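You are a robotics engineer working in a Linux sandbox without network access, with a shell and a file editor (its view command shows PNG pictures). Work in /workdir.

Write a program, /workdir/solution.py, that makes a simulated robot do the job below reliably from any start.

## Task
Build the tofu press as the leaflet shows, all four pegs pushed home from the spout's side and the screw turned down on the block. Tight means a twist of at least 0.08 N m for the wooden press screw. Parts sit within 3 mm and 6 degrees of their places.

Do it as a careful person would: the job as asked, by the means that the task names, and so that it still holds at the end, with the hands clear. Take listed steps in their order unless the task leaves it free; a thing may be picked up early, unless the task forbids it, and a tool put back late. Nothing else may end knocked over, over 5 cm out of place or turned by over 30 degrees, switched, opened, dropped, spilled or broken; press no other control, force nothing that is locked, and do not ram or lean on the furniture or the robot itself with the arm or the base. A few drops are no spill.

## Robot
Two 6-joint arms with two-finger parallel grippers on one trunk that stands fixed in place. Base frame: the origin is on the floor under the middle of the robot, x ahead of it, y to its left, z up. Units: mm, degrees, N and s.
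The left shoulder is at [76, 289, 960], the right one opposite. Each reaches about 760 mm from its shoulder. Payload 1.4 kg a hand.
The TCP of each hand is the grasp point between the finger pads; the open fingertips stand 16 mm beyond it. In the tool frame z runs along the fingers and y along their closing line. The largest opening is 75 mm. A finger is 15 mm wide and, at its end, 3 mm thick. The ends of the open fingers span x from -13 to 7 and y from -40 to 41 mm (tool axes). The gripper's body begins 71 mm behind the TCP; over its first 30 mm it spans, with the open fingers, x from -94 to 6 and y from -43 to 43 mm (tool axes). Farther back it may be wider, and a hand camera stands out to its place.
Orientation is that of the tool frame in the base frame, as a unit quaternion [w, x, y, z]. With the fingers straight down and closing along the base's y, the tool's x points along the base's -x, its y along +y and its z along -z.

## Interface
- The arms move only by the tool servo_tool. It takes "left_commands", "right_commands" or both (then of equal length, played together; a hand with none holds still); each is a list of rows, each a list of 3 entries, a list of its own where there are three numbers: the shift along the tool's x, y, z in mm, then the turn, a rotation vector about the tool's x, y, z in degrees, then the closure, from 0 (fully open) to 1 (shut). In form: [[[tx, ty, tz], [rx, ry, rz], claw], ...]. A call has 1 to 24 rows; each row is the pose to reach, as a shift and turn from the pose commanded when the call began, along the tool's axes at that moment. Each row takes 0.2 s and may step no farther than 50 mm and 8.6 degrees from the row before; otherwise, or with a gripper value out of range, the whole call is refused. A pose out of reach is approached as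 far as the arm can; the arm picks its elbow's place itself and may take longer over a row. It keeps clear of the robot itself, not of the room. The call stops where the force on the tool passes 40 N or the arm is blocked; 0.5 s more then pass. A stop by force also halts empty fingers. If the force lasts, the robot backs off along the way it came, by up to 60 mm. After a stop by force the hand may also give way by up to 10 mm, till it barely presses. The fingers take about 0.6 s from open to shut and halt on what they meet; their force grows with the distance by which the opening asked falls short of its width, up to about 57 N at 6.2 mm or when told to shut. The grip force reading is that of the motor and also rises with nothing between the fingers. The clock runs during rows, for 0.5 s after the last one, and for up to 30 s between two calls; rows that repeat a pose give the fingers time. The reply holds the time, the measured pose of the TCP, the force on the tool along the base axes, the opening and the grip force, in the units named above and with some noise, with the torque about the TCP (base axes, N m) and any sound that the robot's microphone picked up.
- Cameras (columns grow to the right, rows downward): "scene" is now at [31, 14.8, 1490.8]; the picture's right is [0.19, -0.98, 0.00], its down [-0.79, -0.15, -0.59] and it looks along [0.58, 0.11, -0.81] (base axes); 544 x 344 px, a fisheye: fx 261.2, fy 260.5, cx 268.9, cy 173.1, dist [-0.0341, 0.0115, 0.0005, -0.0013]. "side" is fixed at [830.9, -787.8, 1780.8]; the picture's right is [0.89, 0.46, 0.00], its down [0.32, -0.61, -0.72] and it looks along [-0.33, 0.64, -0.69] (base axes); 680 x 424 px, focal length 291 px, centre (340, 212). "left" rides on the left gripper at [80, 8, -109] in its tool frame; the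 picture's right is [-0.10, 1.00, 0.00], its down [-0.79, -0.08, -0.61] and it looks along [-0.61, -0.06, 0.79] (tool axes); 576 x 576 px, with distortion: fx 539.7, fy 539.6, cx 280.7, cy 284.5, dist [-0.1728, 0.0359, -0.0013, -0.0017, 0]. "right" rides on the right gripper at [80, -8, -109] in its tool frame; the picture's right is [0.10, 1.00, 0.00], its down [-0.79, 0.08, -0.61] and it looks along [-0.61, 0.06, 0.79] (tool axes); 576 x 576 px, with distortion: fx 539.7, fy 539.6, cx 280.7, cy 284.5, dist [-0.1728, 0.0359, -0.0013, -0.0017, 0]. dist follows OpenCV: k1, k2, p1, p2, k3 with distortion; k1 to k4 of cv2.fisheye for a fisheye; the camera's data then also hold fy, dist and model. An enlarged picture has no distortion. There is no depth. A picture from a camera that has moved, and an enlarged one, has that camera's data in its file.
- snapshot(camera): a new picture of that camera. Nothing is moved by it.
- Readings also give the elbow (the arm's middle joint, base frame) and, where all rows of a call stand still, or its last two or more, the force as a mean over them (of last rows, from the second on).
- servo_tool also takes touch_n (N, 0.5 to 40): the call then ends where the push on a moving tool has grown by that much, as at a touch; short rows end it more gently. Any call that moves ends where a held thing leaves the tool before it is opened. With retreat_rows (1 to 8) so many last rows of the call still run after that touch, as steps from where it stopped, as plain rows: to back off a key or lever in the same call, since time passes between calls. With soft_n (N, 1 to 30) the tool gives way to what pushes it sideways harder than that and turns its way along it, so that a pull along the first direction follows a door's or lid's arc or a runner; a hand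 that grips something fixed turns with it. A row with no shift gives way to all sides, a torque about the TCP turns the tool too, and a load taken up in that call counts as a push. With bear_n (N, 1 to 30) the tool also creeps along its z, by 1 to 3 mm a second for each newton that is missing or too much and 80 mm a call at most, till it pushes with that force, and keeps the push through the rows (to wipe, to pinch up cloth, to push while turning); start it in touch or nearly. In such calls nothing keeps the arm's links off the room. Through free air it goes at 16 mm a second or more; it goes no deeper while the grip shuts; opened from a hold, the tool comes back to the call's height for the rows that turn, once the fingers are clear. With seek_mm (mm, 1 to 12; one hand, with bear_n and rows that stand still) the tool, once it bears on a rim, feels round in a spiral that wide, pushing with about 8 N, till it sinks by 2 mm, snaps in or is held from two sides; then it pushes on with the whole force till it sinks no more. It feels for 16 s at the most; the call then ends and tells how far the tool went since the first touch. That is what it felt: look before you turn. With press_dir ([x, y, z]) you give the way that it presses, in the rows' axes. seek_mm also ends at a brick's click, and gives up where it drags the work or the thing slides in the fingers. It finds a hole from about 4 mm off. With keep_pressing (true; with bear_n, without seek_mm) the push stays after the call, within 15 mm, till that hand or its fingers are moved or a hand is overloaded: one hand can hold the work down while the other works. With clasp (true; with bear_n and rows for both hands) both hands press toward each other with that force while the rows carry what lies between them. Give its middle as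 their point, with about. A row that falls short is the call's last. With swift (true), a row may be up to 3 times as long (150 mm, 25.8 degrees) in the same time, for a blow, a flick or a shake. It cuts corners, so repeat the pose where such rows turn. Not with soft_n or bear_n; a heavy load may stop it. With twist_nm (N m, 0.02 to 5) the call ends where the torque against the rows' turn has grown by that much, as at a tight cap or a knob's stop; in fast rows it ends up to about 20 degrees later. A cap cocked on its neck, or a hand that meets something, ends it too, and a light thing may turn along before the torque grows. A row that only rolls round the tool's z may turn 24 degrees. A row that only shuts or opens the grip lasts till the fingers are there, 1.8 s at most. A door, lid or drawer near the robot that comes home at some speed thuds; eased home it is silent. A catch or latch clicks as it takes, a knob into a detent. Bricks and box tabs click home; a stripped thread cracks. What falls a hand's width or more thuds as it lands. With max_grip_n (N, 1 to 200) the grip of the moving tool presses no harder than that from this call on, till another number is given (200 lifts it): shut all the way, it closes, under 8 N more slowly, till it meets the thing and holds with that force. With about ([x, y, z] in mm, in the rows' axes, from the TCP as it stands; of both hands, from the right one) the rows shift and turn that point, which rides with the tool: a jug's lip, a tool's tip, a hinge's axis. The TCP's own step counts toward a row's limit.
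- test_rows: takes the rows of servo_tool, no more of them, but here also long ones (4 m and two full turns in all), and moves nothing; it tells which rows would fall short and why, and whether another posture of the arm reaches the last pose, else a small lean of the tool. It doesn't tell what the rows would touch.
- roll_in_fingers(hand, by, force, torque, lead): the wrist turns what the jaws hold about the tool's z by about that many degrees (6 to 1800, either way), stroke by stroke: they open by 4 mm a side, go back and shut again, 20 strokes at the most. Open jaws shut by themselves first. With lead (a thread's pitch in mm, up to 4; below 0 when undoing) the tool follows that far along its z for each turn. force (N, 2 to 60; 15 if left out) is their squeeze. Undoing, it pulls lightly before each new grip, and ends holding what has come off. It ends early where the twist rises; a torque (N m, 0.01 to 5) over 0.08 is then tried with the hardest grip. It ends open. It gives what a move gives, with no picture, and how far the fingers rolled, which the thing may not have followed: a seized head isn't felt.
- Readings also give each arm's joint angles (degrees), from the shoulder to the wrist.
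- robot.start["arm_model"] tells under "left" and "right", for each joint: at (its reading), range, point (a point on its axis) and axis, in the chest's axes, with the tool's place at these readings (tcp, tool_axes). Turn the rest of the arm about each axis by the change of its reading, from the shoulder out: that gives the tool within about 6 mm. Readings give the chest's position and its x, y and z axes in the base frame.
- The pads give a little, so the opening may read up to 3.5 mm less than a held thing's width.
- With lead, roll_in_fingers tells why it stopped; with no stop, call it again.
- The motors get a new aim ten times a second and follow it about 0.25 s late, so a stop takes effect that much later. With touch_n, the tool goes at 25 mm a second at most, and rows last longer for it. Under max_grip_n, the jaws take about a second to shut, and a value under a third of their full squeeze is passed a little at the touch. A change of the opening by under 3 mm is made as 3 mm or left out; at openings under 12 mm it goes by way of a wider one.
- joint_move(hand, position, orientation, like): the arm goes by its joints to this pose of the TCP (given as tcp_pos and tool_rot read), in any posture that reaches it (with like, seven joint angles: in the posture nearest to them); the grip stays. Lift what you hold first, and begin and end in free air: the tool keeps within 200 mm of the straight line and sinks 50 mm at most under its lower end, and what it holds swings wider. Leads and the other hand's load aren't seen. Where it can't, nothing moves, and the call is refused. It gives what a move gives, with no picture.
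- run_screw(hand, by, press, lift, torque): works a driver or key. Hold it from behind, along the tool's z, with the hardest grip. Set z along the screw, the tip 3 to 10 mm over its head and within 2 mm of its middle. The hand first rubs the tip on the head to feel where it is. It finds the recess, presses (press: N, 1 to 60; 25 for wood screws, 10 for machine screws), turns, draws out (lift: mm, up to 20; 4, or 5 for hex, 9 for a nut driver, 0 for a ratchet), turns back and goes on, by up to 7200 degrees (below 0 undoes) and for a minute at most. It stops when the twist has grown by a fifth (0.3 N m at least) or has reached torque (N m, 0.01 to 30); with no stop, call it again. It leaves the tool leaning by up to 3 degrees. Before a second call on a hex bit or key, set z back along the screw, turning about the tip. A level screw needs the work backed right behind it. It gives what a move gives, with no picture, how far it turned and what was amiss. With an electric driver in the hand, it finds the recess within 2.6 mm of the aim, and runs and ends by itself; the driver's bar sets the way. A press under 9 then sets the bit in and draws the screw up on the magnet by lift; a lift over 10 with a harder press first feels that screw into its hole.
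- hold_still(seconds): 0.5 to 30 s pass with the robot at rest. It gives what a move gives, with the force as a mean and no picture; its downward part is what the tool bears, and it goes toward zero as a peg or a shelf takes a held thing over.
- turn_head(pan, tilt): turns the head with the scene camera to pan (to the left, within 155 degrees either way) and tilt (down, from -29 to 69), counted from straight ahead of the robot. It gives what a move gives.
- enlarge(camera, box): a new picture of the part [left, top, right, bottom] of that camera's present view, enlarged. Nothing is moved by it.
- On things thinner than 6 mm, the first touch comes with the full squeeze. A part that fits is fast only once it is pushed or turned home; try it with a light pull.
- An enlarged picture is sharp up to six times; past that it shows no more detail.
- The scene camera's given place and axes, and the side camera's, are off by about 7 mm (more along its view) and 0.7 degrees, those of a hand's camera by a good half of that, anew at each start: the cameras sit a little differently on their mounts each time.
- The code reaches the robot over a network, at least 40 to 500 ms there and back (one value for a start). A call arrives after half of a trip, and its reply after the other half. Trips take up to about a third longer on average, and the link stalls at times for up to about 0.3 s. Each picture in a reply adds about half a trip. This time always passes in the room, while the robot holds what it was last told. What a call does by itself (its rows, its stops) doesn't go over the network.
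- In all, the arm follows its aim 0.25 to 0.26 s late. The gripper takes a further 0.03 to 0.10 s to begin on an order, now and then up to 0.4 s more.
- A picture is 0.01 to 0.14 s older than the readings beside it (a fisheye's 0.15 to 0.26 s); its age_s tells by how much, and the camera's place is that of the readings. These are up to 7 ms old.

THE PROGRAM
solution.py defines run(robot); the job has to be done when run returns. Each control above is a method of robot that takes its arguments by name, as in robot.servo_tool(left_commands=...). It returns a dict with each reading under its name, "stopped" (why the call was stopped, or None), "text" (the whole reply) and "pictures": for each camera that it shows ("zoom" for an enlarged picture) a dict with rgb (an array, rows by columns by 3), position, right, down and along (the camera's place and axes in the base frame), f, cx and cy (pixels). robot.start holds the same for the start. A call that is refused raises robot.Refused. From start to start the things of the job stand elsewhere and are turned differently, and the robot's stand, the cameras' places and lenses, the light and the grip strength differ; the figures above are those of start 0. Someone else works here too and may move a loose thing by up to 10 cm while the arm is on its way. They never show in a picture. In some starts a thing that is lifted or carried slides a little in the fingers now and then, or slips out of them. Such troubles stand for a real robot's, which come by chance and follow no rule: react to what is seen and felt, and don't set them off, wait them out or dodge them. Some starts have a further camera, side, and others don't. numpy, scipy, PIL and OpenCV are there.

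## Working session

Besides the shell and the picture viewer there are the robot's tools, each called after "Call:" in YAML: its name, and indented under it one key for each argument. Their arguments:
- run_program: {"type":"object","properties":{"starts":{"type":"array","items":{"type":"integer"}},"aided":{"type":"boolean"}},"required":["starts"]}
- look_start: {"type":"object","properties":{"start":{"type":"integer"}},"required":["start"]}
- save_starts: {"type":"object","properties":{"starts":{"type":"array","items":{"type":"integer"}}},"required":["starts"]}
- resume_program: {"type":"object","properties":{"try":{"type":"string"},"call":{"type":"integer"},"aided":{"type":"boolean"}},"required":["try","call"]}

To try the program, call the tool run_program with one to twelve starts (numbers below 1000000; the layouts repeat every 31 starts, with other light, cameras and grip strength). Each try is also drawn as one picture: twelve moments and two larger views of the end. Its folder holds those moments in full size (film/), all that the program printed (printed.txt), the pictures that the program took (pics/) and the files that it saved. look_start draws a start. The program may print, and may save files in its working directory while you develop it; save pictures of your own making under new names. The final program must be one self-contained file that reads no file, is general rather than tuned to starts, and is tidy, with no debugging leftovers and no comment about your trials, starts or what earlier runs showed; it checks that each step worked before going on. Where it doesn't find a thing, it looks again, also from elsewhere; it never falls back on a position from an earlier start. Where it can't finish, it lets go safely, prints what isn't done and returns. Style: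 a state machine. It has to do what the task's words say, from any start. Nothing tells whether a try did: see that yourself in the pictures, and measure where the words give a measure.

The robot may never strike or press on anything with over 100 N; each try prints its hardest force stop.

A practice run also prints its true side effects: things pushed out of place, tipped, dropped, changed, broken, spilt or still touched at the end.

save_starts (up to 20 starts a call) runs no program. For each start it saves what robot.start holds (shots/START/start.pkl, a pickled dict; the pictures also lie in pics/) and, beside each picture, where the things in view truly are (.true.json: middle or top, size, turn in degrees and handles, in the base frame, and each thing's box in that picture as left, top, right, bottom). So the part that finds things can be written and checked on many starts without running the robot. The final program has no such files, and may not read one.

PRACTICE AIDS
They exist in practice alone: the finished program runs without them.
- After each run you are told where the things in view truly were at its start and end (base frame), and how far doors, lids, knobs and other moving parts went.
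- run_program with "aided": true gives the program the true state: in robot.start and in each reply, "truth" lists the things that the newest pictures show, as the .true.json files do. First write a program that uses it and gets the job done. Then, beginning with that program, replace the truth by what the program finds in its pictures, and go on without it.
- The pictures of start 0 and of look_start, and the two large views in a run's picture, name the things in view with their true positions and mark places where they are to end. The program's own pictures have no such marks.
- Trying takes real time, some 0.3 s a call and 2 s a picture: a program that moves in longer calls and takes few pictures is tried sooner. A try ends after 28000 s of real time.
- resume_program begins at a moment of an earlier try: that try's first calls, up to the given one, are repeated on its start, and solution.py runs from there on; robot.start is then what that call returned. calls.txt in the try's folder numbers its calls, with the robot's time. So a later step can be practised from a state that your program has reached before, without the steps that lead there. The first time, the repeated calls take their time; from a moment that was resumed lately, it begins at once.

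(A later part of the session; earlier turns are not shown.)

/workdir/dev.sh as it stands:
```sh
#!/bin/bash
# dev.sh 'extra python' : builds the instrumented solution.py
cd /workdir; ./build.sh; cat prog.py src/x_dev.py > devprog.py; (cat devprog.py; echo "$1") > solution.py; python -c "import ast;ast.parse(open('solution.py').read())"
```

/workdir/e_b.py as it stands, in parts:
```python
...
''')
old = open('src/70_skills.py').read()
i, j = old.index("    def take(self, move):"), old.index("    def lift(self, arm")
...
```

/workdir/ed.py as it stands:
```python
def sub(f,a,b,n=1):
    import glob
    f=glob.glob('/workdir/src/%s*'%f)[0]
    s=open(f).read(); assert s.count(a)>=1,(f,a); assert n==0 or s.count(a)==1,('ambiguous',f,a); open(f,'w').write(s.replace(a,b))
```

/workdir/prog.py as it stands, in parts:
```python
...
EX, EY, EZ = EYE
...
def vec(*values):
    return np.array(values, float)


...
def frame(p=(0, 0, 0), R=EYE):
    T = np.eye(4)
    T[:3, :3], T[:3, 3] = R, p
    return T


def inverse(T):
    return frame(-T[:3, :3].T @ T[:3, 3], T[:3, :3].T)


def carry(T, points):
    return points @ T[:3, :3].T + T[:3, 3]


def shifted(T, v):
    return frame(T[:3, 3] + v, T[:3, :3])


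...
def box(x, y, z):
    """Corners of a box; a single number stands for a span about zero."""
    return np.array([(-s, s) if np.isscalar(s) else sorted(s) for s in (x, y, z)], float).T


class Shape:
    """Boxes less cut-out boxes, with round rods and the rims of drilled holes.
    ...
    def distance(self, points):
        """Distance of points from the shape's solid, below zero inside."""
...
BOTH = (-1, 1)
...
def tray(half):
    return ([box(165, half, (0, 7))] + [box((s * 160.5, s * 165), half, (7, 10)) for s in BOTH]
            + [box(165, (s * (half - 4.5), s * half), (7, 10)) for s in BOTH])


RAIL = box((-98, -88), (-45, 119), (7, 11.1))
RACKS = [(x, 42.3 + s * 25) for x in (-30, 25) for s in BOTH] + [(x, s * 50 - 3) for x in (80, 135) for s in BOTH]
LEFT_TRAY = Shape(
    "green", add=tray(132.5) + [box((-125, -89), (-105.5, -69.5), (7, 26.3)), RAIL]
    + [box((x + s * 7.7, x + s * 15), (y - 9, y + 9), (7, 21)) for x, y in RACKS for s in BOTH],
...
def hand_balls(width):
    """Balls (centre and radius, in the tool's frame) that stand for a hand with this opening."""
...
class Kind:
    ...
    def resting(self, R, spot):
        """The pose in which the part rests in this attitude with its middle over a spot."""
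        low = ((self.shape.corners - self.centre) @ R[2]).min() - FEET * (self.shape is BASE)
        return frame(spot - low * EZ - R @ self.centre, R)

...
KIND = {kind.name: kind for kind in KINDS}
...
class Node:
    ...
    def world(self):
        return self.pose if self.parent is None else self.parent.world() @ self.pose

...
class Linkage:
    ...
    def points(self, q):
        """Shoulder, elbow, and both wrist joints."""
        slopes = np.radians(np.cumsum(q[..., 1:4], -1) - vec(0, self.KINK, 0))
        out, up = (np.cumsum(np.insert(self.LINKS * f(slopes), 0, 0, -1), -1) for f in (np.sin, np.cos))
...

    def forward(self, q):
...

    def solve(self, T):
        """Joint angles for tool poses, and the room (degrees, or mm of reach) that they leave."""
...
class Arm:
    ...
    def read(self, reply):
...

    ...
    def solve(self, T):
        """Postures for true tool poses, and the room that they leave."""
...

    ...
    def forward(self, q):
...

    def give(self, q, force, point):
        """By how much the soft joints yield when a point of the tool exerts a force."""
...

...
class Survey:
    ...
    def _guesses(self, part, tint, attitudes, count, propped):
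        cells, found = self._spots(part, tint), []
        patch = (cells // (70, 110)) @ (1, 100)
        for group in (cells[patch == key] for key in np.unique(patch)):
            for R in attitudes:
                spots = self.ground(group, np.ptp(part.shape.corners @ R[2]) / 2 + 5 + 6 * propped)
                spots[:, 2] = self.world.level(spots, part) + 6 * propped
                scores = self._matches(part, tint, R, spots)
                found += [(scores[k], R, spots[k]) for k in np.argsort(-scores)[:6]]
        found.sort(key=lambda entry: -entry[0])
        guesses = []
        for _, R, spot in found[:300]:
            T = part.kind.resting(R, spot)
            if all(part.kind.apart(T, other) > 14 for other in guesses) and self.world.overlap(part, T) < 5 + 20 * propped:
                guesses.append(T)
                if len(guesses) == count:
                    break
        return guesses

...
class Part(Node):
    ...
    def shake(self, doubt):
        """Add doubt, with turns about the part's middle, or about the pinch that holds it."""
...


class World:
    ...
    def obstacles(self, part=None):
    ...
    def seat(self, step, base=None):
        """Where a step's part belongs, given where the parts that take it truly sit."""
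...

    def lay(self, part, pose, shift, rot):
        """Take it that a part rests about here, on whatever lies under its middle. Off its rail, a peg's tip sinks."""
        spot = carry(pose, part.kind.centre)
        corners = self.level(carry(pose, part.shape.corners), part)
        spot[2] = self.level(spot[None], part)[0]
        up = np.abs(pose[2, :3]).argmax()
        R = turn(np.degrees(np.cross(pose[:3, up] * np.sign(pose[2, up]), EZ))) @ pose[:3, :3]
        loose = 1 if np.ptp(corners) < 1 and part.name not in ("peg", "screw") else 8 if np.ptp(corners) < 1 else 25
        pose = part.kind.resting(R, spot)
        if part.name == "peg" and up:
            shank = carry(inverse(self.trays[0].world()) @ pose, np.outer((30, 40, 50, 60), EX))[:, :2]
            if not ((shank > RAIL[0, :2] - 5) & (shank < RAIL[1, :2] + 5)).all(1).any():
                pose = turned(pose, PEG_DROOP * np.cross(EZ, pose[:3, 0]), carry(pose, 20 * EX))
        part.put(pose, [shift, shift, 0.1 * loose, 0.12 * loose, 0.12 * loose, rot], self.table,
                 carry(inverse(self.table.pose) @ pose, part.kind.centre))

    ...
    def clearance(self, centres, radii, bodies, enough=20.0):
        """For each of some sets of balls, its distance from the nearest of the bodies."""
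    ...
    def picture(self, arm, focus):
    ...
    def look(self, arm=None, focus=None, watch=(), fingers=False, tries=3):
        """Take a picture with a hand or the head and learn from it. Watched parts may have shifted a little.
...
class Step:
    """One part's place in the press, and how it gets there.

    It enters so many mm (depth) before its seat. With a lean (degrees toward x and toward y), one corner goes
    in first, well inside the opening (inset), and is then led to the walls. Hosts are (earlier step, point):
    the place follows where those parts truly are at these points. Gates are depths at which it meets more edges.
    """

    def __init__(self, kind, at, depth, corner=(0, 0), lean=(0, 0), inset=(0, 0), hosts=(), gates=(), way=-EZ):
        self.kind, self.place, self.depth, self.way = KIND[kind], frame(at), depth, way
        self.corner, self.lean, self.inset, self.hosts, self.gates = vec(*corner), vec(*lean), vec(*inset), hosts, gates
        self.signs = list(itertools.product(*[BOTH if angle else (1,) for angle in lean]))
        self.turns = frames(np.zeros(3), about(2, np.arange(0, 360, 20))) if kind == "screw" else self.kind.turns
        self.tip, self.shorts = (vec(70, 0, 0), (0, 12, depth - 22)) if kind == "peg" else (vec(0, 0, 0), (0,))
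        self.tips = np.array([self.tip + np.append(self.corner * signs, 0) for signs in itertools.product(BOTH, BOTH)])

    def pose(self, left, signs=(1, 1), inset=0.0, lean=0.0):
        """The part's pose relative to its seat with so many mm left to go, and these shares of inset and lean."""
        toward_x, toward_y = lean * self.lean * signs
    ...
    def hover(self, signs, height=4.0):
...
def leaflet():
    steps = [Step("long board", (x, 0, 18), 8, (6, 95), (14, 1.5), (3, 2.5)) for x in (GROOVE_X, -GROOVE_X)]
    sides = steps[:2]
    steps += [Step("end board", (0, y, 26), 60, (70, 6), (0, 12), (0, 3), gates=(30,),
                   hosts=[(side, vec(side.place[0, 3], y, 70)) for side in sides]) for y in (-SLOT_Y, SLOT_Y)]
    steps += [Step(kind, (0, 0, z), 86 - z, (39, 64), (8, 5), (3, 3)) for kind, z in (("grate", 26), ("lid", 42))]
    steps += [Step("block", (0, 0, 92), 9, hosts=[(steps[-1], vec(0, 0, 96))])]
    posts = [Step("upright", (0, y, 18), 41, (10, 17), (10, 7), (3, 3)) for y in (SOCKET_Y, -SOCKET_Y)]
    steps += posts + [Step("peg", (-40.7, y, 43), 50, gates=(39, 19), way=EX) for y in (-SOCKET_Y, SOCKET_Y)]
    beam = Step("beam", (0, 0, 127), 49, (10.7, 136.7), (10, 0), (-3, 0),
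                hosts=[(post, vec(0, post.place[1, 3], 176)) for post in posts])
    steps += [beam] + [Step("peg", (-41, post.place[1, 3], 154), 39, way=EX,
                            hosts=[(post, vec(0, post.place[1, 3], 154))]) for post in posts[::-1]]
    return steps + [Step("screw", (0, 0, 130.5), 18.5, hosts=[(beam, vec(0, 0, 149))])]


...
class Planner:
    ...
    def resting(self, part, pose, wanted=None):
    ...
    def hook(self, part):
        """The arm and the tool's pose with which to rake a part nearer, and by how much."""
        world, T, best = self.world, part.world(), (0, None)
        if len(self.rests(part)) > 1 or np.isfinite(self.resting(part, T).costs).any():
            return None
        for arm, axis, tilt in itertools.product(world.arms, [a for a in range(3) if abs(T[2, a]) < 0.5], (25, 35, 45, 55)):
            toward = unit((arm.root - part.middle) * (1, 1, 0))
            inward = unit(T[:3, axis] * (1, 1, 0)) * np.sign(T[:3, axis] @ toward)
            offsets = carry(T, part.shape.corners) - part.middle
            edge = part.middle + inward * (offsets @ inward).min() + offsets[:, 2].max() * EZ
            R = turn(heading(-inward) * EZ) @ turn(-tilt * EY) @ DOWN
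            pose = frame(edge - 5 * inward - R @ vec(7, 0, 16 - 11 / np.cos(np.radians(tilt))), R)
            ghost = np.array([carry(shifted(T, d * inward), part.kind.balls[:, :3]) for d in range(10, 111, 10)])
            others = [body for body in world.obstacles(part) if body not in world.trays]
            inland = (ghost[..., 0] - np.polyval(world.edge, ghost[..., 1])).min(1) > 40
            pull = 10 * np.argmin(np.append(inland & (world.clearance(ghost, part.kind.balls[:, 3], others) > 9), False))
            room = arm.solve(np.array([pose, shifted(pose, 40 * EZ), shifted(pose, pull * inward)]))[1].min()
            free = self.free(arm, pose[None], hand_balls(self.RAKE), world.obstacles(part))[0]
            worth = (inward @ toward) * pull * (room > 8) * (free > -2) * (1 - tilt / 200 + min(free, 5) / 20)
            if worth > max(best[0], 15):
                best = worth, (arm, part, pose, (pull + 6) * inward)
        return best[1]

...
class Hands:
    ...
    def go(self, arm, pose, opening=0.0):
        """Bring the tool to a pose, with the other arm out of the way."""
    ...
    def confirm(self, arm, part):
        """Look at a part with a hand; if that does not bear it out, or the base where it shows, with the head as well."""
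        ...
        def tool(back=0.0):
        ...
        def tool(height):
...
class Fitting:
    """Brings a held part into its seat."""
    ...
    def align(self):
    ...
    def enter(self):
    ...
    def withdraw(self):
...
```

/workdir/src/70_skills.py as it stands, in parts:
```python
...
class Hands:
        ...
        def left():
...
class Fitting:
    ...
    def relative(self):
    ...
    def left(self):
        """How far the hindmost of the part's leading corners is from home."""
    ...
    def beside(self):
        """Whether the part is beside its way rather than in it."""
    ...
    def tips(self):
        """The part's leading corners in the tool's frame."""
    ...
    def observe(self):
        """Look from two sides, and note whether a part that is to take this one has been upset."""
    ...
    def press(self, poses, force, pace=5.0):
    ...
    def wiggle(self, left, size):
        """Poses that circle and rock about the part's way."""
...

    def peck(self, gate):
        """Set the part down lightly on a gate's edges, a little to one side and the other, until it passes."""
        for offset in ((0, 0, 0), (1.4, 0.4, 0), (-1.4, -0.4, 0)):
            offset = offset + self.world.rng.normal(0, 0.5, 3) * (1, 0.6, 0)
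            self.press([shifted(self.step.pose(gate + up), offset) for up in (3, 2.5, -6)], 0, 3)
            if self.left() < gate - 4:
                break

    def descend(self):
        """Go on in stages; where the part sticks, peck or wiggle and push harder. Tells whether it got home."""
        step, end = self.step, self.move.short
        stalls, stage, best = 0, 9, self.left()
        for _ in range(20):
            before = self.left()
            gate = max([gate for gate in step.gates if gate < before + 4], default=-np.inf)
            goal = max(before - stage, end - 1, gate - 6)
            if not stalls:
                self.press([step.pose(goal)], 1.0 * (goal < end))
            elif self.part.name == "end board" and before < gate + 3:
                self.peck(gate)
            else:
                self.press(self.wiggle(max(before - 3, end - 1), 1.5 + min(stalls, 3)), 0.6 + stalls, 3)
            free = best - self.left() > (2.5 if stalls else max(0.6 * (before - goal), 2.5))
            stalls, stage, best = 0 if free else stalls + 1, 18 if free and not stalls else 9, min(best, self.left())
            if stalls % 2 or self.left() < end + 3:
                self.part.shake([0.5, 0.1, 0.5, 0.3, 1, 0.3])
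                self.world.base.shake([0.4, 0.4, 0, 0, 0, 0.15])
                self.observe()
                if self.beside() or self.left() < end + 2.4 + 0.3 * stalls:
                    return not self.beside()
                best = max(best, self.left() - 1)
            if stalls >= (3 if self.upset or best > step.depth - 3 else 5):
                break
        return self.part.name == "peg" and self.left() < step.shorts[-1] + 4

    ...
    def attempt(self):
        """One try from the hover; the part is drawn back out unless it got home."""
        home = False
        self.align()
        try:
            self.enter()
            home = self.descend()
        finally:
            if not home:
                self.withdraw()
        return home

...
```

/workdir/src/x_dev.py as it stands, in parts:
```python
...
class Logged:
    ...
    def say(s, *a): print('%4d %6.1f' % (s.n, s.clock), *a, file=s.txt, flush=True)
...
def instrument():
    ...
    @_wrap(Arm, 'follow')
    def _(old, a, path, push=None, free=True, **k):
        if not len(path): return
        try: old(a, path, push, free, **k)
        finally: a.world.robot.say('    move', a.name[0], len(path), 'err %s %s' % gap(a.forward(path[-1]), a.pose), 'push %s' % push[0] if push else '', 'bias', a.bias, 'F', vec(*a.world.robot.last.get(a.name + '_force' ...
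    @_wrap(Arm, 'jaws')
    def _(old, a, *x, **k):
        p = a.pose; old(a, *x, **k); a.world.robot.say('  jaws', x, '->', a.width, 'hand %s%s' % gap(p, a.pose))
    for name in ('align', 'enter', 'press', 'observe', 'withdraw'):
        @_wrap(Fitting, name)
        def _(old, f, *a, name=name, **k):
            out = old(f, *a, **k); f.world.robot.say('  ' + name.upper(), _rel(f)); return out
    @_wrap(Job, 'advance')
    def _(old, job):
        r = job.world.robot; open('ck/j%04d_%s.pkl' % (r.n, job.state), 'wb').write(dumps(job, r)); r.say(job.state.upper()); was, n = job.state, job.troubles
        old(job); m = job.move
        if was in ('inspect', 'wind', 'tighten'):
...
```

```bash
cd /workdir; cat h2.py h3.py h4.py ed.py; ls runs | tail -40 | tr '\n' ' '
```

```text
from rp import *
import sys
job=job_at('runs/'+sys.argv[1],int(sys.argv[2])); world=job.world; self=job.planner
part=max([p for p in world.lying() if p.name==sys.argv[3]],key=lambda p:p.middle[0]); T=part.world(); print(part.middle, np.isfinite(self.resting(part,T).costs).any())
for arm, axis, tilt in itertools.product(world.arms[1:], [a for a in range(3) if abs(T[2, a]) < 0.5], (25, 35, 45, 50,55,60,65,70)):
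    toward = unit((arm.root - part.middle) * (1, 1, 0))
    inward = unit(T[:3, axis] * (1, 1, 0)) * np.sign(T[:3, axis] @ toward)
    if inward@toward<.5: continue
    offsets = carry(T, part.shape.corners) - part.middle
    edge = part.middle + inward * (offsets @ inward).min() + offsets[:, 2].max() * EZ
    R = turn(heading(-inward) * EZ) @ turn(-tilt * EY) @ DOWN
    pose = frame(edge - 5 * inward - R @ vec(7, 0, 16 - 11 / np.cos(np.radians(tilt))), R)
    q,room = arm.solve(np.array([pose, shifted(pose, 40 * EZ), shifted(pose, 60 * inward)]))
    free = self.free(arm, pose[None], hand_balls(self.RAKE), world.obstacles(part))[0]
    print(tilt,pose[:3,3],room,'%.1f'%free,q[0])
from rp import *
import glob,re,os
for d in sorted(glob.glob('runs/017_*')+glob.glob('runs/020_*')+glob.glob('runs/016_*')):
    L=open(d+'/dev.txt').read().split('\n')
    for i,l in enumerate(L):
        if 'PLAN end board' in l and 'step None' not in l:
            n=int(l.split()[0]); k=0; res='?'
            for m in L[i+1:]:
                if ' PRESS ' in m: k+=1
                if 'SEATED' in m: res='ok'; break
                if 'TROUBLE' in m: res='FAIL' if 'go in' in m else 'other'; break
                if 'CHOOSE' in m: res='re'; break
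            if res in('other','re'): continue
            job=loads(open(d+'/ck/j%04d_fetch.pkl'%n,'rb').read(),None); m=job.move; T=m.end@m.grip; S=job.world.seat(job.step)@T
            print('%s %s %2d step%d %s c%.1f at'%(d[-2:],res.ljust(4),k,STEPS.index(job.step),m.arm.name[0],m.cost),T[:3,3].round(),'z',(T[:3,2]*10).round(),'x',(T[:3,0]*10).round(),m.arm.solve(S)[0].round())
import sys,lg,re,numpy as np
for d in sys.argv[1:]:
    L={r['n']:r for _,kw,r,_ in lg.load('runs/'+d)}; T=open('runs/'+d+'/dev.txt').read().split('\n'); on=False; k=0; print(d)
    for l in T:
        if 'PLAN' in l: on='PLAN end board' in l and 'step None' not in l; 
        if 'PLAN' in l and on: print(l[:80]); k=0
        if on and 'OBSERVE' in l:
            n=int(l.split()[0]); t=L[n].get('truth') or []
            lo=[x for x in t if 'long' in x['name'] and abs(x['centre'][2]-795)<4]; e=[x for x in t if 'end' in x['name']]
            if len(lo)==2 and e:
                c=np.mean([x['centre'] for x in lo],0); e=min(e,key=lambda x:abs(x['centre'][2]-828)); a=np.radians(lo[0]['yaw']%180-90); v=np.array(e['centre'])-c
                if 15<e['centre'][2]-799<40 and k<4:
                    k+=1; print('  ',n,'true x %.1f left %d tilt %d long tilts'%(v[0]*np.cos(a)+v[1]*np.sin(a),e['centre'][2]-799,e['tilt']),[x['tilt'] for x in lo],l[l.index('rel'):l.index('tips')])
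def sub(f,a,b,n=1):
    import glob
    f=glob.glob('/workdir/src/%s*'%f)[0]
    s=open(f).read(); assert s.count(a)>=1,(f,a); assert n==0 or s.count(a)==1,('ambiguous',f,a); open(f,'w').write(s.replace(a,b))
016_start41 016_start43 016_start45 017_start33 017_start34 017_start36 017_start38 017_start39 017_start42 017_start44 017_start46 017_start47 017_start48 017_start49 017_start50 018_start34 019_start62 019_start63 019_start66 019_start68 019_start71 019_start72 019_start73 019_start74 019_start76 019_start78 019_start79 019_start80 020_start62 020_start63 020_start66 020_start68 020_start71 020_start72 020_start73 020_start74 020_start76 020_start78 020_start79 020_start80 
```

```bash
cd /workdir; export OMP_NUM_THREADS=1; cat > e_i.py <<'E'
from ed import sub
sub('20', '''LEFT_TRAY = Shape(
    "green", add=tray(132.5) + [box((-125, -89), (-105.5, -69.5), (7, 26.3)), RAIL]''', '''RACK_BLOCKS, RACK_HEIGHT = np.array([(x + s * 11.35, y, 13) for x, y in RACKS for s in BOTH]), 14.0
LEFT_TRAY = Shape(
    "green", add=tray(132.5) + [box((-125, -89), (-105.5, -69.5), (7, 26.3)), RAIL]''')
sub('55', '''    def lay(self, part, pose, shift, rot):''', '''    def perch(self, part, pose):
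        """How far the racks on the left tray raise a part that has fallen flat across them."""
        blocks = carry(inverse(pose) @ self.trays[0].world(), RACK_BLOCKS)
        flat = part not in self.parts[:3] and np.ptp(part.shape.corners @ pose[2, :3]) < 25
        return RACK_HEIGHT * (flat and (part.shape.distance(blocks) < -2).sum() > 1)

    def lay(self, part, pose, shift, rot):''')
sub('55', '''        pose = part.kind.resting(R, spot)
        if part.name == "peg" and up:''', '''        pose = part.kind.resting(R, spot)
        if self.perch(part, pose):
            pose, loose = shifted(pose, RACK_HEIGHT * EZ), 25
        if part.name == "peg" and up:''')
sub('50', '''            T = part.kind.resting(R, spot)
            if all(part''', '''            T, sight = part.kind.resting(R, spot), self.picture.eye.world()[:3, 3] - spot
            T = shifted(T, self.world.perch(part, T) * sight / sight[2])
            if all(part''')
sub('60', '''if abs(T[2, a]) < 0.5], (25, 35, 45, 55)):''', '''if abs(T[2, a]) < 0.5], range(25, 56, 5)):''')
sub('60', '''            pull = 10 * np.argmin(np.append(inland & (world.clearance(ghost, part.kind.balls[:, 3], others) > 9), False))
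            room = arm.solve(np.array([pose, shifted(pose, 40 * EZ), shifted(pose, pull * inward)]))[1].min()
            free = self.free(arm, pose[None], hand_balls(self.RAKE), world.obstacles(part))[0]
            worth = (inward @ toward) * pull * (room > 8) * (free > -2) * (1 - tilt / 200 + min(free, 5) / 20)
''', '''            tools = np.array([shifted(pose, d * inward) for d in range(0, 111, 10)])
            free = self.free(arm, tools, hand_balls(self.RAKE), world.obstacles(part))
            clear = inland & (world.clearance(ghost, part.kind.balls[:, 3], others) > 9) & (free[1:] > min(free[0], 0) - 1)
            pull = 10 * np.argmin(np.append(clear, False))
            room = arm.solve(np.array([pose, shifted(pose, 40 * EZ), shifted(pose, pull * inward)]))[1].min()
            fits = room > 8 and free[0] > -2 - 1.5 * self.daring
            worth = (inward @ toward) * pull * fits * (1 - tilt / 200 + min(free[0], 5) / 20)
''')
E
python e_i.py; ./dev.sh ''; python h3.py | grep -v ' ok    [0-4] ' ; cat rp.py g8.py
```

```text
t3 ok    8 step2 l c0.2 at [ 0.  0. 46.] z [ 5. -0. -9.] x [-9.  0. -5.] [ 42.  59.  56.  45. 108.  33.]
t3 ok    5 step3 l c3.2 at [18.  0. 46.] z [ 5.  0. -9.] x [-9.  0. -5.] [ 27.  43.  86.  27. 101.  19.]
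32 ok   25 step2 l c6.2 at [-25.   0.  54.] z [ 6. -0. -8.] x [-8.  0. -6.] [ 53.  65.  44.  45. 122.  48.]
32 ok    8 step3 l c0.2 at [ 0.  0. 46.] z [ 3. -0. -9.] x [-9.  0. -3.] [ 35.  51.  68.  44. 101.  36.]
33 FAIL 39 step2 l c3.1 at [13.  0. 49.] z [ 9.  0. -5.] x [-5.  0. -9.] [ 56.  67.  55.  15. 134.  36.]
35 ok    5 step2 l c0.2 at [ 0.  0. 46.] z [ 3. -0. -9.] x [-9.  0. -3.] [ 41.  55.  60.  45. 100.  39.]
36 ok    5 step2 l c3.4 at [ 8.  0. 52.] z [ 9.  0. -5.] x [-5.  0. -9.] [ 57.  66.  53.  17. 137.  36.]
37 FAIL 60 step2 r c2.1 at [10.  0. 53.] z [ 8.  0. -6.] x [-6.  0. -8.] [ 15.  24. 129. -20. 101.  11.]
38 ok    8 step2 l c0.2 at [ 0.  0. 46.] z [ 5. -0. -9.] x [-9.  0. -5.] [ 44.  52.  67.  35. 111.  45.]
41 ok   16 step2 l c4.1 at [18.  0. 46.] z [ 8.  0. -6.] x [-6.  0. -8.] [ 51.  68.  46.  34. 126.  43.]
41 ok   12 step3 l c0.2 at [ 0.  0. 46.] z [ 3. -0. -9.] x [-9.  0. -3.] [ 35.  54.  64.  49. 100.  38.]
45 ok    8 step2 l c1.6 at [18.  0. 46.] z [ 8.  0. -6.] x [-6.  0. -8.] [ 51.  61.  58.  23. 126.  37.]
33 ok    7 step2 l c4.5 at [ 0.  0. 46.] z [ 8. -0. -6.] x [-6.  0. -8.] [ 56.  68.  45.  36. 130.  47.]
36 FAIL 61 step2 l c3.1 at [ 0.  0. 46.] z [ 8. -0. -6.] x [-6.  0. -8.] [ 57.  69.  42.  35. 131.  43.]
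36 ok   12 step2 l c2.9 at [ 0.  0. 46.] z [ 8.  0. -6.] x [-6.  0. -8.] [ 57.  68.  43.  34. 130.  43.]
38 ok    6 step3 l c0.2 at [ 0.  0. 46.] z [  2.  -0. -10.] x [-10.   0.  -2.] [26. 48. 73. 48. 96. 33.]
42 ok    8 step3 l c0.2 at [ 0.  0. 46.] z [  2.  -0. -10.] x [-10.   0.  -2.] [36. 56. 57. 55. 96. 39.]
44 FAIL 56 step2 l c1.2 at [ 0.  0. 46.] z [ 6. -0. -8.] x [-8.  0. -6.] [ 53.  61.  54.  34. 119.  40.]
44 FAIL 24 step2 l c0.3 at [ 0.  0. 46.] z [ 6.  0. -8.] x [-8.  0. -6.] [ 53.  61.  53.  35. 119.  40.]
44 FAIL 38 step2 l c2.8 at [ 0.  0. 46.] z [ 6. -0. -8.] x [-8.  0. -6.] [ 54.  61.  54.  34. 119.  40.]
44 ok   12 step2 l c2.8 at [ 0.  0. 46.] z [ 6.  0. -8.] x [-8.  0. -6.] [ 54.  61.  53.  35. 119.  40.]
44 ok    7 step3 l c0.2 at [ 0.  0. 46.] z [  2.  -0. -10.] x [-10.   0.  -2.] [35. 56. 57. 55. 94. 29.]
46 ok   11 step2 l c0.2 at [ 0.  0. 46.] z [ 5. -0. -9.] x [-9.  0. -5.] [ 47.  54.  64.  37. 109.  44.]
46 ok    7 step3 l c0.2 at [ 0.  0. 46.] z [ 3. -0. -9.] x [-9.  0. -3.] [32. 40. 88. 32. 98. 30.]
47 FAIL 38 step2 l c1.3 at [ 0.  0. 46.] z [ 6. -0. -8.] x [-8.  0. -6.] [ 52.  60.  57.  35. 118.  46.]
48 ok    9 step2 l c2.4 at [ 0.  0. 46.] z [ 6. -0. -8.] x [-8.  0. -6.] [ 51.  64.  48.  38. 120.  44.]
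49 ok    5 step2 r c1.9 at [-5.  0. 50.] z [ 8. -0. -6.] x [-6.  0. -8.] [ 15.  19. 138. -28.  98.  14.]
62 ok    5 step2 l c3.0 at [ 0.  0. 46.] z [ 8. -0. -6.] x [-6.  0. -8.] [ 56.  65.  52.  30. 129.  45.]
62 ok    6 step3 l c1.4 at [ 0.  0. 46.] z [ 3. -0. -9.] x [-9.  0. -3.] [ 38.  55.  61.  49. 102.  38.]
63 ok    7 step2 l c2.4 at [ 0.  0. 46.] z [ 6. -0. -8.] x [-8.  0. -6.] [ 54.  63.  50.  40. 120.  46.]
63 FAIL  5 step3 l c0.2 at [ 0.  0. 46.] z [  2.  -0. -10.] x [-10.   0.  -2.] [36. 56. 58. 56. 95. 34.]
68 FAIL 64 step2 r c2.0 at [-5.  0. 50.] z [ 8. -0. -6.] x [-6.  0. -8.] [ 15.  24. 132. -22. 102.  11.]
71 FAIL  9 step2 l c3.0 at [ 0.  0. 46.] z [ 6. -0. -8.] x [-8.  0. -6.] [ 52.  66.  45.  46. 121.  44.]
71 ok    6 step2 l c0.8 at [18.  0. 46.] z [ 8.  0. -6.] x [-6.  0. -8.] [ 53.  62.  56.  29. 129.  40.]
72 ok   10 step2 l c3.0 at [18.  0. 46.] z [ 8.  0. -6.] x [-6.  0. -8.] [ 52.  66.  51.  31. 125.  42.]
73 ok    6 step2 l c4.1 at [ 0.  0. 46.] z [ 8. -0. -6.] x [-6.  0. -8.] [ 58.  66.  47.  31. 130.  48.]
73 ok    5 step3 l c0.2 at [ 0.  0. 46.] z [ 3. -0. -9.] x [-9.  0. -3.] [ 41.  52.  65.  44. 102.  40.]
76 ok    6 step2 l c1.1 at [ 0.  0. 46.] z [ 6. -0. -8.] x [-8.  0. -6.] [ 52.  64.  49.  38. 119.  40.]
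78 ok    6 step2 l c1.3 at [ 0.  0. 46.] z [ 6. -0. -8.] x [-8.  0. -6.] [ 52.  62.  53.  36. 118.  45.]
78 ok    5 step3 l c0.2 at [ 0.  0. 46.] z [  2.  -0. -10.] x [-10.   0.  -2.] [34. 57. 57. 56. 93. 34.]
79 ok    7 step3 l c0.2 at [ 0.  0. 46.] z [  2.  -0. -10.] x [-10.   0.  -2.] [35. 56. 59. 55. 95. 33.]
80 FAIL 60 step2 r c1.9 at [-5.  0. 50.] z [ 8. -0. -6.] x [-6.  0. -8.] [ 15.  17. 141. -29. 100.  15.]
80 ok    8 step3 l c0.2 at [ 0.  0. 46.] z [ 5. -0. -9.] x [-9.  0. -5.] [ 46.  55.  63.  39. 108.  42.]
# replay helper: rp.load(dir, n) -> world, arm, args, kwargs, with a robot that hands out the logged pictures
import devprog, pickle, glob
from devprog import *
import lg
class Rep:
    class Refused(Exception): pass
    def __init__(s,d):
        s.L={e[2]['n']:e for e in lg.load(d)}; s.n=0
        st=min(s.L); s.start=dict(s.L[st][2])
    def enlarge(s,**k):
        s.n+=1; return dict(pictures=dict(zoom=lg.pic(s.L[s.n][2]['pictures']['zoom'])))
_R={}
def look_at(d,n):
    r=_R.setdefault(d,None) or Rep(d); _R[d]=r; r.n=n-1
    return loads(open('%s/ck/l%04d.pkl'%(d,n),'rb').read(),r)
def job_at(d,n):
    r=_R.setdefault(d,None) or Rep(d); _R[d]=r; r.n=n
    return loads(open(sorted(glob.glob('%s/ck/j%04d_*.pkl'%(d,n)))[0],'rb').read(),r)
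# a logged survey again, against the truth
from rp import *
import lg,sys,time
from sv1 import NAMES
old=Survey._tried
def tried(s,part,a,c,p=False):
    t=time.time(); r=old(s,part,a,c,p)
    print('  ',part.name,len(a),'%.0fs'%(time.time()-t),' '.join('%.2f/%d'%(w,ar) for w,ar,T,_ in sorted(r,key=lambda e:-e[0])[:6])); return r
Survey._tried=tried
d='runs/'+sys.argv[1]; r=Rep(d); ims=[]
for n in map(int,sys.argv[2:]):
    w=loads(open(d+'/ck/s%04d.pkl'%n,'rb').read(),r)
    tiles=[lg.pic(r.L[k][2]['pictures']['zoom']) for k in range(n-3,n+1)]
    t=time.time(); w.study(tiles); print(n,'%.0fs'%(time.time()-t)); sv=Survey(w,tiles)
    truth={t['name']+str(i):t for k in range(n-3,n+1) for i,t in enumerate(r.L[k][2].get('truth',[]))}.values()
    b=[x for x in truth if 'base' in x['name']][0]; off=np.array(b['centre'])-w.base.middle
    for p in w.parts[3:]:
        if not p.known: print('MISSING',p.name); continue
        c=min([x for x in truth if NAMES[p.name] in x['name']],key=lambda x:length(x['centre']-off-p.middle)); e=c['centre']-off-p.middle
        if length(e)>7 or np.abs(p.world()[2,:3]).max()<.99: print(p.name,'%.2f'%sv.worth(p,[q for q in w.known() if q is not p]),e,'up',p.world()[2,:3]*100,'tilt',c['tilt'])
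    ims.append(overlay(sv.picture,w.known())[:,150:1400])
lg.sheet(ims,1,'m')
```

```bash
cd /workdir; export OMP_NUM_THREADS=1; cat > e_j.py <<'E'
from ed import sub
sub('60', '''    the place follows where those parts truly are at these points. Gates are depths at which it meets more edges.
    """

    def __init__(self, kind, at, depth, corner=(0, 0), lean=(0, 0), inset=(0, 0), hosts=(), gates=(), way=-EZ):
        self.kind, self.place, self.depth, self.way = KIND[kind], frame(at), depth, way
''', '''    the place follows where those parts truly are at these points. Gates are depths at which it meets more edges;
    at the crossing, its slots meet those of its hosts.
    """

    def __init__(self, kind, at, depth, corner=(0, 0), lean=(0, 0), inset=(0, 0), hosts=(), gates=(), crossing=0, way=-EZ):
        self.kind, self.place, self.depth, self.crossing, self.way = KIND[kind], frame(at), depth, crossing, way
''')
sub('60','(0, 3), gates=(30,),','(0, 3), crossing=30,')
s=open('src/70_skills.py').read()
a=s.index('    def peck(self'); b=s.index('            free = best - self.left()')
s=s[:a]+'''    def drift(self):
        """The way that the soft arm goes sideways, in the seat's axes, for each mm that a straight push moves the part."""
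        arm, point, axes = self.arm, self.tips().mean(0), self.world.seat(self.step)[:3, :3]
        pushed = arm.q + arm.give(arm.q, axes @ self.step.way, point)
        moved = (carry(arm.forward(pushed), point) - carry(arm.forward(arm.q), point)) @ axes
        return moved / (moved @ self.step.way) - self.step.way

    def cross(self):
        """Set the part down on the slots' edges, a little to one side and the other, until it passes. Tells whether it did.

        It bears straight down on them, since the least drag tips the boards over.
        """
        step, drift, flat = self.step, self.drift(), vec(1, 0.5, 0)
        error = 0.7 * flat * self.relative()[:3, 3]
        for peck in range(16):
            spot = flat * self.world.rng.normal(0, 0.5 + 0.08 * peck, 3) * (peck > 0)
            self.press([shifted(step.pose(step.crossing + up), spot - error + drift * max(-up - 0.5, 0))
                        for up in (4, 3, -0.5, -6.5)], 0, 3)
            if self.left() < step.crossing - 3.5:
                return True
            error = np.clip(error + 0.6 * flat * (self.relative()[:3, 3] - spot), -4, 4)
            if peck % 4 == 3:
                self.review()
                if self.upset:
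                    break
        return False

    def review(self):
        """Look again after the part has met with resistance."""
        self.part.shake([0.5, 0.1, 0.5, 0.3, 1, 0.3])
        self.world.base.shake([0.4, 0.4, 0, 0, 0, 0.15])
        self.observe()

    def descend(self, end, last_push):
        """Go on in stages until so many mm are left; where the part sticks, wiggle and push harder. Tells whether it got there."""
        step = self.step
        stalls, stage, best = 0, 9, self.left()
        for _ in range(20):
            before = self.left()
            gate = max([gate for gate in step.gates if gate < before + 4], default=-np.inf)
            goal = max(before - stage, end - 1, gate - 6)
            if stalls:
                self.press(self.wiggle(max(before - 3, end - 1), 1.5 + min(stalls, 3)), 0.6 + stalls, 3)
            else:
                self.press([step.pose(goal)], last_push * (goal < end))
'''+s[b:]
open('src/70_skills.py','w').write(s)
sub('70','''                self.part.shake([0.5, 0.1, 0.5, 0.3, 1, 0.3])
                self.world.base.shake([0.4, 0.4, 0, 0, 0, 0.15])
                self.observe()
                if self.beside()''','''                self.review()
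                if self.beside()''')
sub('70','''            home = self.descend()
''','''            if not self.step.crossing or self.descend(self.step.crossing + 5, 0) and self.cross():
                home = self.descend(self.move.short, 1)
''')
sub('x_dev',"('align', 'enter', 'press', 'observe', 'withdraw')","('align', 'enter', 'press', 'observe', 'withdraw', 'cross')")
E
python e_j.py; ./dev.sh ''; for r in 017_start44 017_start36 017_start47 020_start68 020_start80 020_start71 020_start63; do echo $r; grep -E 'PLAN end board|go in' runs/$r/dev.txt | cut -c1-110; ls runs/$r/ck | grep fit | head -7| tr '\n' ' '; echo; done; python g8.py 020_start66 $(ls runs/020_start66/ck | grep '^s' | sed 's/[^0-9]//g' | sed -n 4p) | tail -8
```

```text
017_start44
 103  183.7 PLAN end board left cost 1.2 w12 [502.4 321.9 794.3] [-0.   0.6 -0.8] step 2 (1, 1) 0
 239  422.9 TROUBLE: the end board does not go in
 284  490.1 PLAN end board left cost 0.3 w12 [490.  439.2 786.9] [ 0.6  0.  -0.8] step 2 (1, 1) 0
 365  626.7 TROUBLE: the end board does not go in
 383  652.0 PLAN end board left cost 2.8 w12 [417.4 499.1 787. ] [ 0.6 -0.3 -0.8] step 2 (1, 1) 0
 481  820.3 TROUBLE: the end board does not go in
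 526  891.2 PLAN end board left cost 2.8 w12 [416.7 511.4 786.4] [ 0.6 -0.3 -0.8] step 2 (1, 1) 0
 572  964.1 PLAN end board left cost 0.2 w12 [556.8 322.8 793.5] [-0.   0.2 -1. ] step 3 (1, 1) 0
j0063_fit.pkl j0089_fit.pkl j0113_fit.pkl j0268_fit.pkl j0293_fit.pkl j0394_fit.pkl j0513_fit.pkl 
017_start36
 134  251.1 PLAN end board left cost 3.2 w12 [442.9 262.4 793.5] [ 0.   0.2 -1. ] step None None 0
 154  290.9 PLAN end board left cost 3.1 w12 [404.2 415.8 786.1] [ 0.8 -0.  -0.6] step 2 (1, 1) 0
 276  503.5 TROUBLE: the end board does not go in
 320  576.1 PLAN end board left cost 2.9 w12 [394.3 428.7 786.7] [ 0.8  0.  -0.6] step 2 (1, 1) 0
 364  647.1 PLAN end board left cost 0.2 w12 [498.  260.9 793.8] [-0.  -0.3 -0.9] step 3 (1, 1) 0
j0063_fit.pkl j0121_fit.pkl j0164_fit.pkl j0305_fit.pkl j0332_fit.pkl j0373_fit.pkl j0403_fit.pkl 
017_start47
 109  205.3 PLAN end board left cost 1.3 w12 [469.1 315.2 794.3] [ 0.   0.6 -0.8] step 2 (1, 1) 0
 198  358.7 TROUBLE: the end board does not go in
 239  428.1 PLAN end board left cost 0.2 w12 [394.7 476.5 786.6] [ 0.6  0.3 -0.8] step 2 (1, 1) 0
 265  474.7 PLAN end board left cost 0.2 w12 [523.3 315.1 793.8] [-0.  -0.2 -1. ] step 3 (1, 1) 0
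j0065_fit.pkl j0095_fit.pkl j0118_fit.pkl j0226_fit.pkl j0249_fit.pkl j0274_fit.pkl j0301_fit.pkl 
020_start68
  70  115.3 PLAN end board right cost 2.0 w12 [404.  220.  794.6] [ 0.   0.8 -0.6] step 2 (1, 1) 0
 199  320.9 TROUBLE: the end board does not go in
 238  376.4 PLAN end board right cost 0.2 w12 [ 347.  -615.7  782.4] [ 0.2  0.  -1. ] step 2 (1, -1) 0
 262  411.2 PLAN end board left cost 0.2 w12 [459.  224.5 789.3] [-0.  -0.6 -0.8] step 3 (1, 1) 0
j0033_fit.pkl j0057_fit.pkl j0086_fit.pkl j0225_fit.pkl j0247_fit.pkl j0271_fit.pkl j0316_fit.pkl 
020_start80
 130  225.3 PLAN end board right cost 1.9 w12 [451.5 212.5 797.4] [-0.   0.8 -0.6] step 2 (1, -1) 0
 256  433.6 TROUBLE: the end board does not go in
 324  532.1 PLAN end board right cost 0.2 w12 [ 491.7 -663.8  786.4] [ 0.6 -0.  -0.8] step 2 (1, -1) 0
 353  574.0 PLAN end board left cost 0.2 w12 [505.7 219.5 793.4] [ 0.  -0.5 -0.9] step 3 (1, 1) 0
 526  850.9 TROUBLE: the block does not go in
j0088_fit.pkl j0117_fit.pkl j0146_fit.pkl j0285_fit.pkl j0311_fit.pkl j0336_fit.pkl j0362_fit.pkl 
020_start71
 113  193.7 PLAN end board left cost 3.0 w12 [508.9 313.9 792.1] [ 0.   0.6 -0.8] step 2 (1, 1) 0
 145  245.9 TROUBLE: the end board does not go in
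 189  312.6 PLAN end board left cost 0.8 w12 [518.5 479.  785.2] [ 0.7 -0.4 -0.6] step 2 (1, 1) 0
 220  360.4 PLAN end board left cost 1.6 w12 [563.8 295.9 792.3] [ 0.   0.2 -1. ] step 3 (1, 1) 0
j0066_fit.pkl j0100_fit.pkl j0122_fit.pkl j0175_fit.pkl j0199_fit.pkl j0232_fit.pkl 
020_start63
 156  278.5 PLAN end board left cost 2.4 w12 [454.6 328.4 793.7] [-0.   0.6 -0.8] step 2 (1, 1) 0
 188  326.1 PLAN end board left cost 0.2 w12 [503.4 330.6 794.1] [ 0.2 -0.2 -1. ] step 3 (1, 1) 0
 214  368.7 TROUBLE: the end board does not go in
 231  391.4 PLAN end board left cost 0.2 w12 [424.1 509.7 786.8] [-0.   0.6 -0.8] step 3 (1, -1) 0
j0063_fit.pkl j0085_fit.pkl j0142_fit.pkl j0165_fit.pkl j0197_fit.pkl j0240_fit.pkl j0266_fit.pkl 
   end board 18 0s 0.22/981 0.20/935 0.17/1004 0.15/913
   end board 72 1s 0.92/1264 0.92/1264 0.92/1264 0.63/1252 0.63/1244 0.63/1244
204 4s
```

```bash
cd /workdir; export OMP_NUM_THREADS=1; cat > t_cross.py <<'E'
def AFTER(job):
    r = job.world.robot; f = Fitting(job.hands, job.move, job.step); out = []
    job.hands.go(f.arm, f.tool(f.step.hover(f.signs, 14))); job.hands.confirm(f.arm, f.part)
    for k in range(6):
        f.align(); f.enter()
        ok = f.descend(35, 0); n = r.n
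        ok2 = ok and f.cross(); n = r.n - n
        if ok2: f.press([f.step.pose(15)], 0)
        f.withdraw(); job.world.look(None, f.part.middle)
        tilts = [x['tilt'] for x in r.last.get('truth', []) if 'long' in x['name']]
        out.append((ok, ok2, n, tilts)); r.say('RESULT', out[-1], f.drift())
        if max(tilts + [0]) > 9: break
    print(out)
STOP = lambda job: True
E
python - <<'E'
import re
R={}
for d,n in (('017_start44',113),('017_start36',164),('017_start47',118),('020_start68',86),('020_start80',146),('020_start71',122)):
    c=[float(l.split()[1]) for l in open('/workdir/runs/%s/dev.txt'%d) if l.split()[:1]==[str(n)]][-1]
    R[c]='/workdir/runs/%s/ck/j%04d_fit.pkl'%(d,n)
print(R); open('/workdir/r_cross.py','w').write('RESUME=%r\n'%R)
E
./dev.sh "$(cat t_cross.py r_cross.py)"
```

```text
{200.1: '/workdir/runs/017_start44/ck/j0113_fit.pkl', 307.1: '/workdir/runs/017_start36/ck/j0164_fit.pkl', 220.9: '/workdir/runs/017_start47/ck/j0118_fit.pkl', 144.3: '/workdir/runs/020_start68/ck/j0086_fit.pkl', 256.3: '/workdir/runs/020_start80/ck/j0146_fit.pkl', 208.6: '/workdir/runs/020_start71/ck/j0122_fit.pkl'}
```

Call:
resume_program:
  try: "020_start68"
  call: 86
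  aided: true

```text
start 68: the program ran to its end; ended at 182 s after 23 calls; force stops 0; side effects: tofu end is still touched; picture: runs/021_start68/film.png
truly, at the start (base frame, mm): tofu press base middle [469.0, -140.0, 771.0], turned -90.0 degrees; long side board middle [570.0, 175.0, 781.0], turned -90.0 degrees; long side board middle [515.0, 175.0, 781.0], turned -90.0 degrees; short end board middle [460.0, 220.0, 777.0], turned -90.0 degrees; short end board middle [405.0, 220.0, 777.0], turned -90.0 degrees; slatted drain grate middle [288.0, -226.0, 748.0], turned -178.0 degrees; press lid middle [415.0, -421.0, 776.0], turned -87.0 degrees; round pressure block middle [430.0, 92.0, 760.0], turned -90.0 degrees; press upright middle [560.0, -415.0, 757.0], turned 3.0 degrees; press upright middle [498.0, -418.0, 757.0], turned 3.0 degrees; cross beam middle [433.0, -552.0, 758.0], turned 3.0 degrees; locking peg middle [325.0, 277.0, 755.0], turned -90.0 degrees; locking peg middle [325.0, 233.0, 755.0], turned -90.0 degrees; locking peg middle [325.0, 189.0, 755.0], turned -90.0 degrees; locking peg middle [325.0, 145.0, 755.0], turned -90.0 degrees; wooden press screw middle [476.0, 380.0, 749.0], turned -38.0 degrees
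truly, at the end (base frame, mm): tofu press base middle [469.0, -140.0, 771.0], turned -90.0 degrees; long side board middle [443.0, -139.0, 795.0], turned -90.0 degrees; long side board middle [532.0, -141.0, 795.0], turned -90.0 degrees; short end board middle [460.0, 220.0, 777.0], turned -90.0 degrees; short end board middle [489.0, -209.0, 869.0], turned 179.0 degrees; slatted drain grate middle [288.0, -226.0, 748.0], turned -178.0 degrees; press lid middle [415.0, -421.0, 776.0], turned -87.0 degrees; round pressure block middle [430.0, 92.0, 760.0], turned -90.0 degrees; press upright middle [560.0, -415.0, 757.0], turned 3.0 degrees; press upright middle [498.0, -418.0, 757.0], turned 3.0 degrees; cross beam middle [433.0, -552.0, 758.0], turned 3.0 degrees; locking peg middle [325.0, 277.0, 755.0], turned -90.0 degrees; locking peg middle [325.0, 233.0, 755.0], turned -90.0 degrees; locking peg middle [325.0, 189.0, 755.0], turned -90.0 degrees; locking peg middle [325.0, 145.0, 755.0], turned -90.0 degrees; wooden press screw middle [476.0, 380.0, 749.0], turned -38.0 degrees
Not done: end board not fitted, end board not fitted, grate not fitted, lid not fitted, block not fitted, upright not fitted, upright not fitted, peg not fitted, peg not fitted, beam not fitted, peg not fitted, peg not fitted, screw not fitted, screw not tight
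[(True, True, 9, [16, 9])]
steps 2 troubles 0 calls 109 clock 181.9 cpu 4
```

Call:
resume_program:
  try: "017_start44"
  call: 113
  aided: true

```text
start 44: the program ran to its end; ended at 362 s after 96 calls; force stops 0; side effects: tofu end is still touched; picture: runs/022_start44/film.png
truly, at the start (base frame, mm): tofu press base middle [573.0, -49.0, 771.0], turned -89.0 degrees; long side board middle [670.0, 275.0, 781.0], turned -90.0 degrees; long side board middle [615.0, 275.0, 781.0], turned -90.0 degrees; short end board middle [560.0, 320.0, 777.0], turned -90.0 degrees; short end board middle [505.0, 320.0, 777.0], turned -90.0 degrees; slatted drain grate middle [414.0, -316.0, 755.0], turned -91.0 degrees; press lid middle [517.0, -317.0, 776.0], turned -91.0 degrees; round pressure block middle [359.0, 53.0, 753.0], turned -94.0 degrees; press upright middle [662.0, -322.0, 757.0], turned -1.0 degrees; press upright middle [600.0, -321.0, 757.0], turned -1.0 degrees; cross beam middle [525.0, -450.0, 758.0], turned -1.0 degrees; locking peg middle [425.0, 377.0, 755.0], turned -90.0 degrees; locking peg middle [425.0, 333.0, 755.0], turned -90.0 degrees; locking peg middle [425.0, 289.0, 755.0], turned -90.0 degrees; locking peg middle [425.0, 245.0, 755.0], turned -90.0 degrees; wooden press screw middle [479.0, 513.0, 749.0], turned -157.0 degrees
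truly, at the end (base frame, mm): tofu press base middle [451.0, -57.0, 771.0], turned -92.0 degrees; long side board middle [417.0, -56.0, 795.0], turned -92.0 degrees; long side board middle [508.0, -58.0, 795.0], turned -92.0 degrees; short end board middle [560.0, 320.0, 777.0], turned -90.0 degrees; short end board middle [463.0, -123.0, 855.0], turned 180.0 degrees; slatted drain grate middle [414.0, -316.0, 755.0], turned -91.0 degrees; press lid middle [517.0, -317.0, 776.0], turned -91.0 degrees; round pressure block middle [381.0, 459.0, 753.0], turned -54.0 degrees; press upright middle [662.0, -322.0, 757.0], turned -1.0 degrees; press upright middle [600.0, -321.0, 757.0], turned -1.0 degrees; cross beam middle [525.0, -450.0, 758.0], turned -1.0 degrees; locking peg middle [425.0, 377.0, 755.0], turned -90.0 degrees; locking peg middle [425.0, 333.0, 755.0], turned -90.0 degrees; locking peg middle [425.0, 289.0, 755.0], turned -90.0 degrees; locking peg middle [425.0, 245.0, 755.0], turned -90.0 degrees; wooden press screw middle [479.0, 513.0, 749.0], turned -157.0 degrees
Not done: end board not fitted, end board not fitted, grate not fitted, lid not fitted, block not fitted, upright not fitted, upright not fitted, peg not fitted, peg not fitted, beam not fitted, peg not fitted, peg not fitted, screw not fitted, screw not tight
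^^^
  File "solution.py", line 2603, in _
    out = old(f, *a, **k); f.world.robot.say('  ' + name.upper(), _rel(f)); return out
  File "solution.py", line 2196, in observe
    scores = self.hands.confirm(self.arm, self.part)
  File "solution.py", line 2015, in confirm
    raise Trouble(f"the {body.name} is not where it was expected")
<run_path>.Trouble: the end board is not where it was expected

steps 2 troubles 0 calls 209 clock 360.1 cpu 28
```

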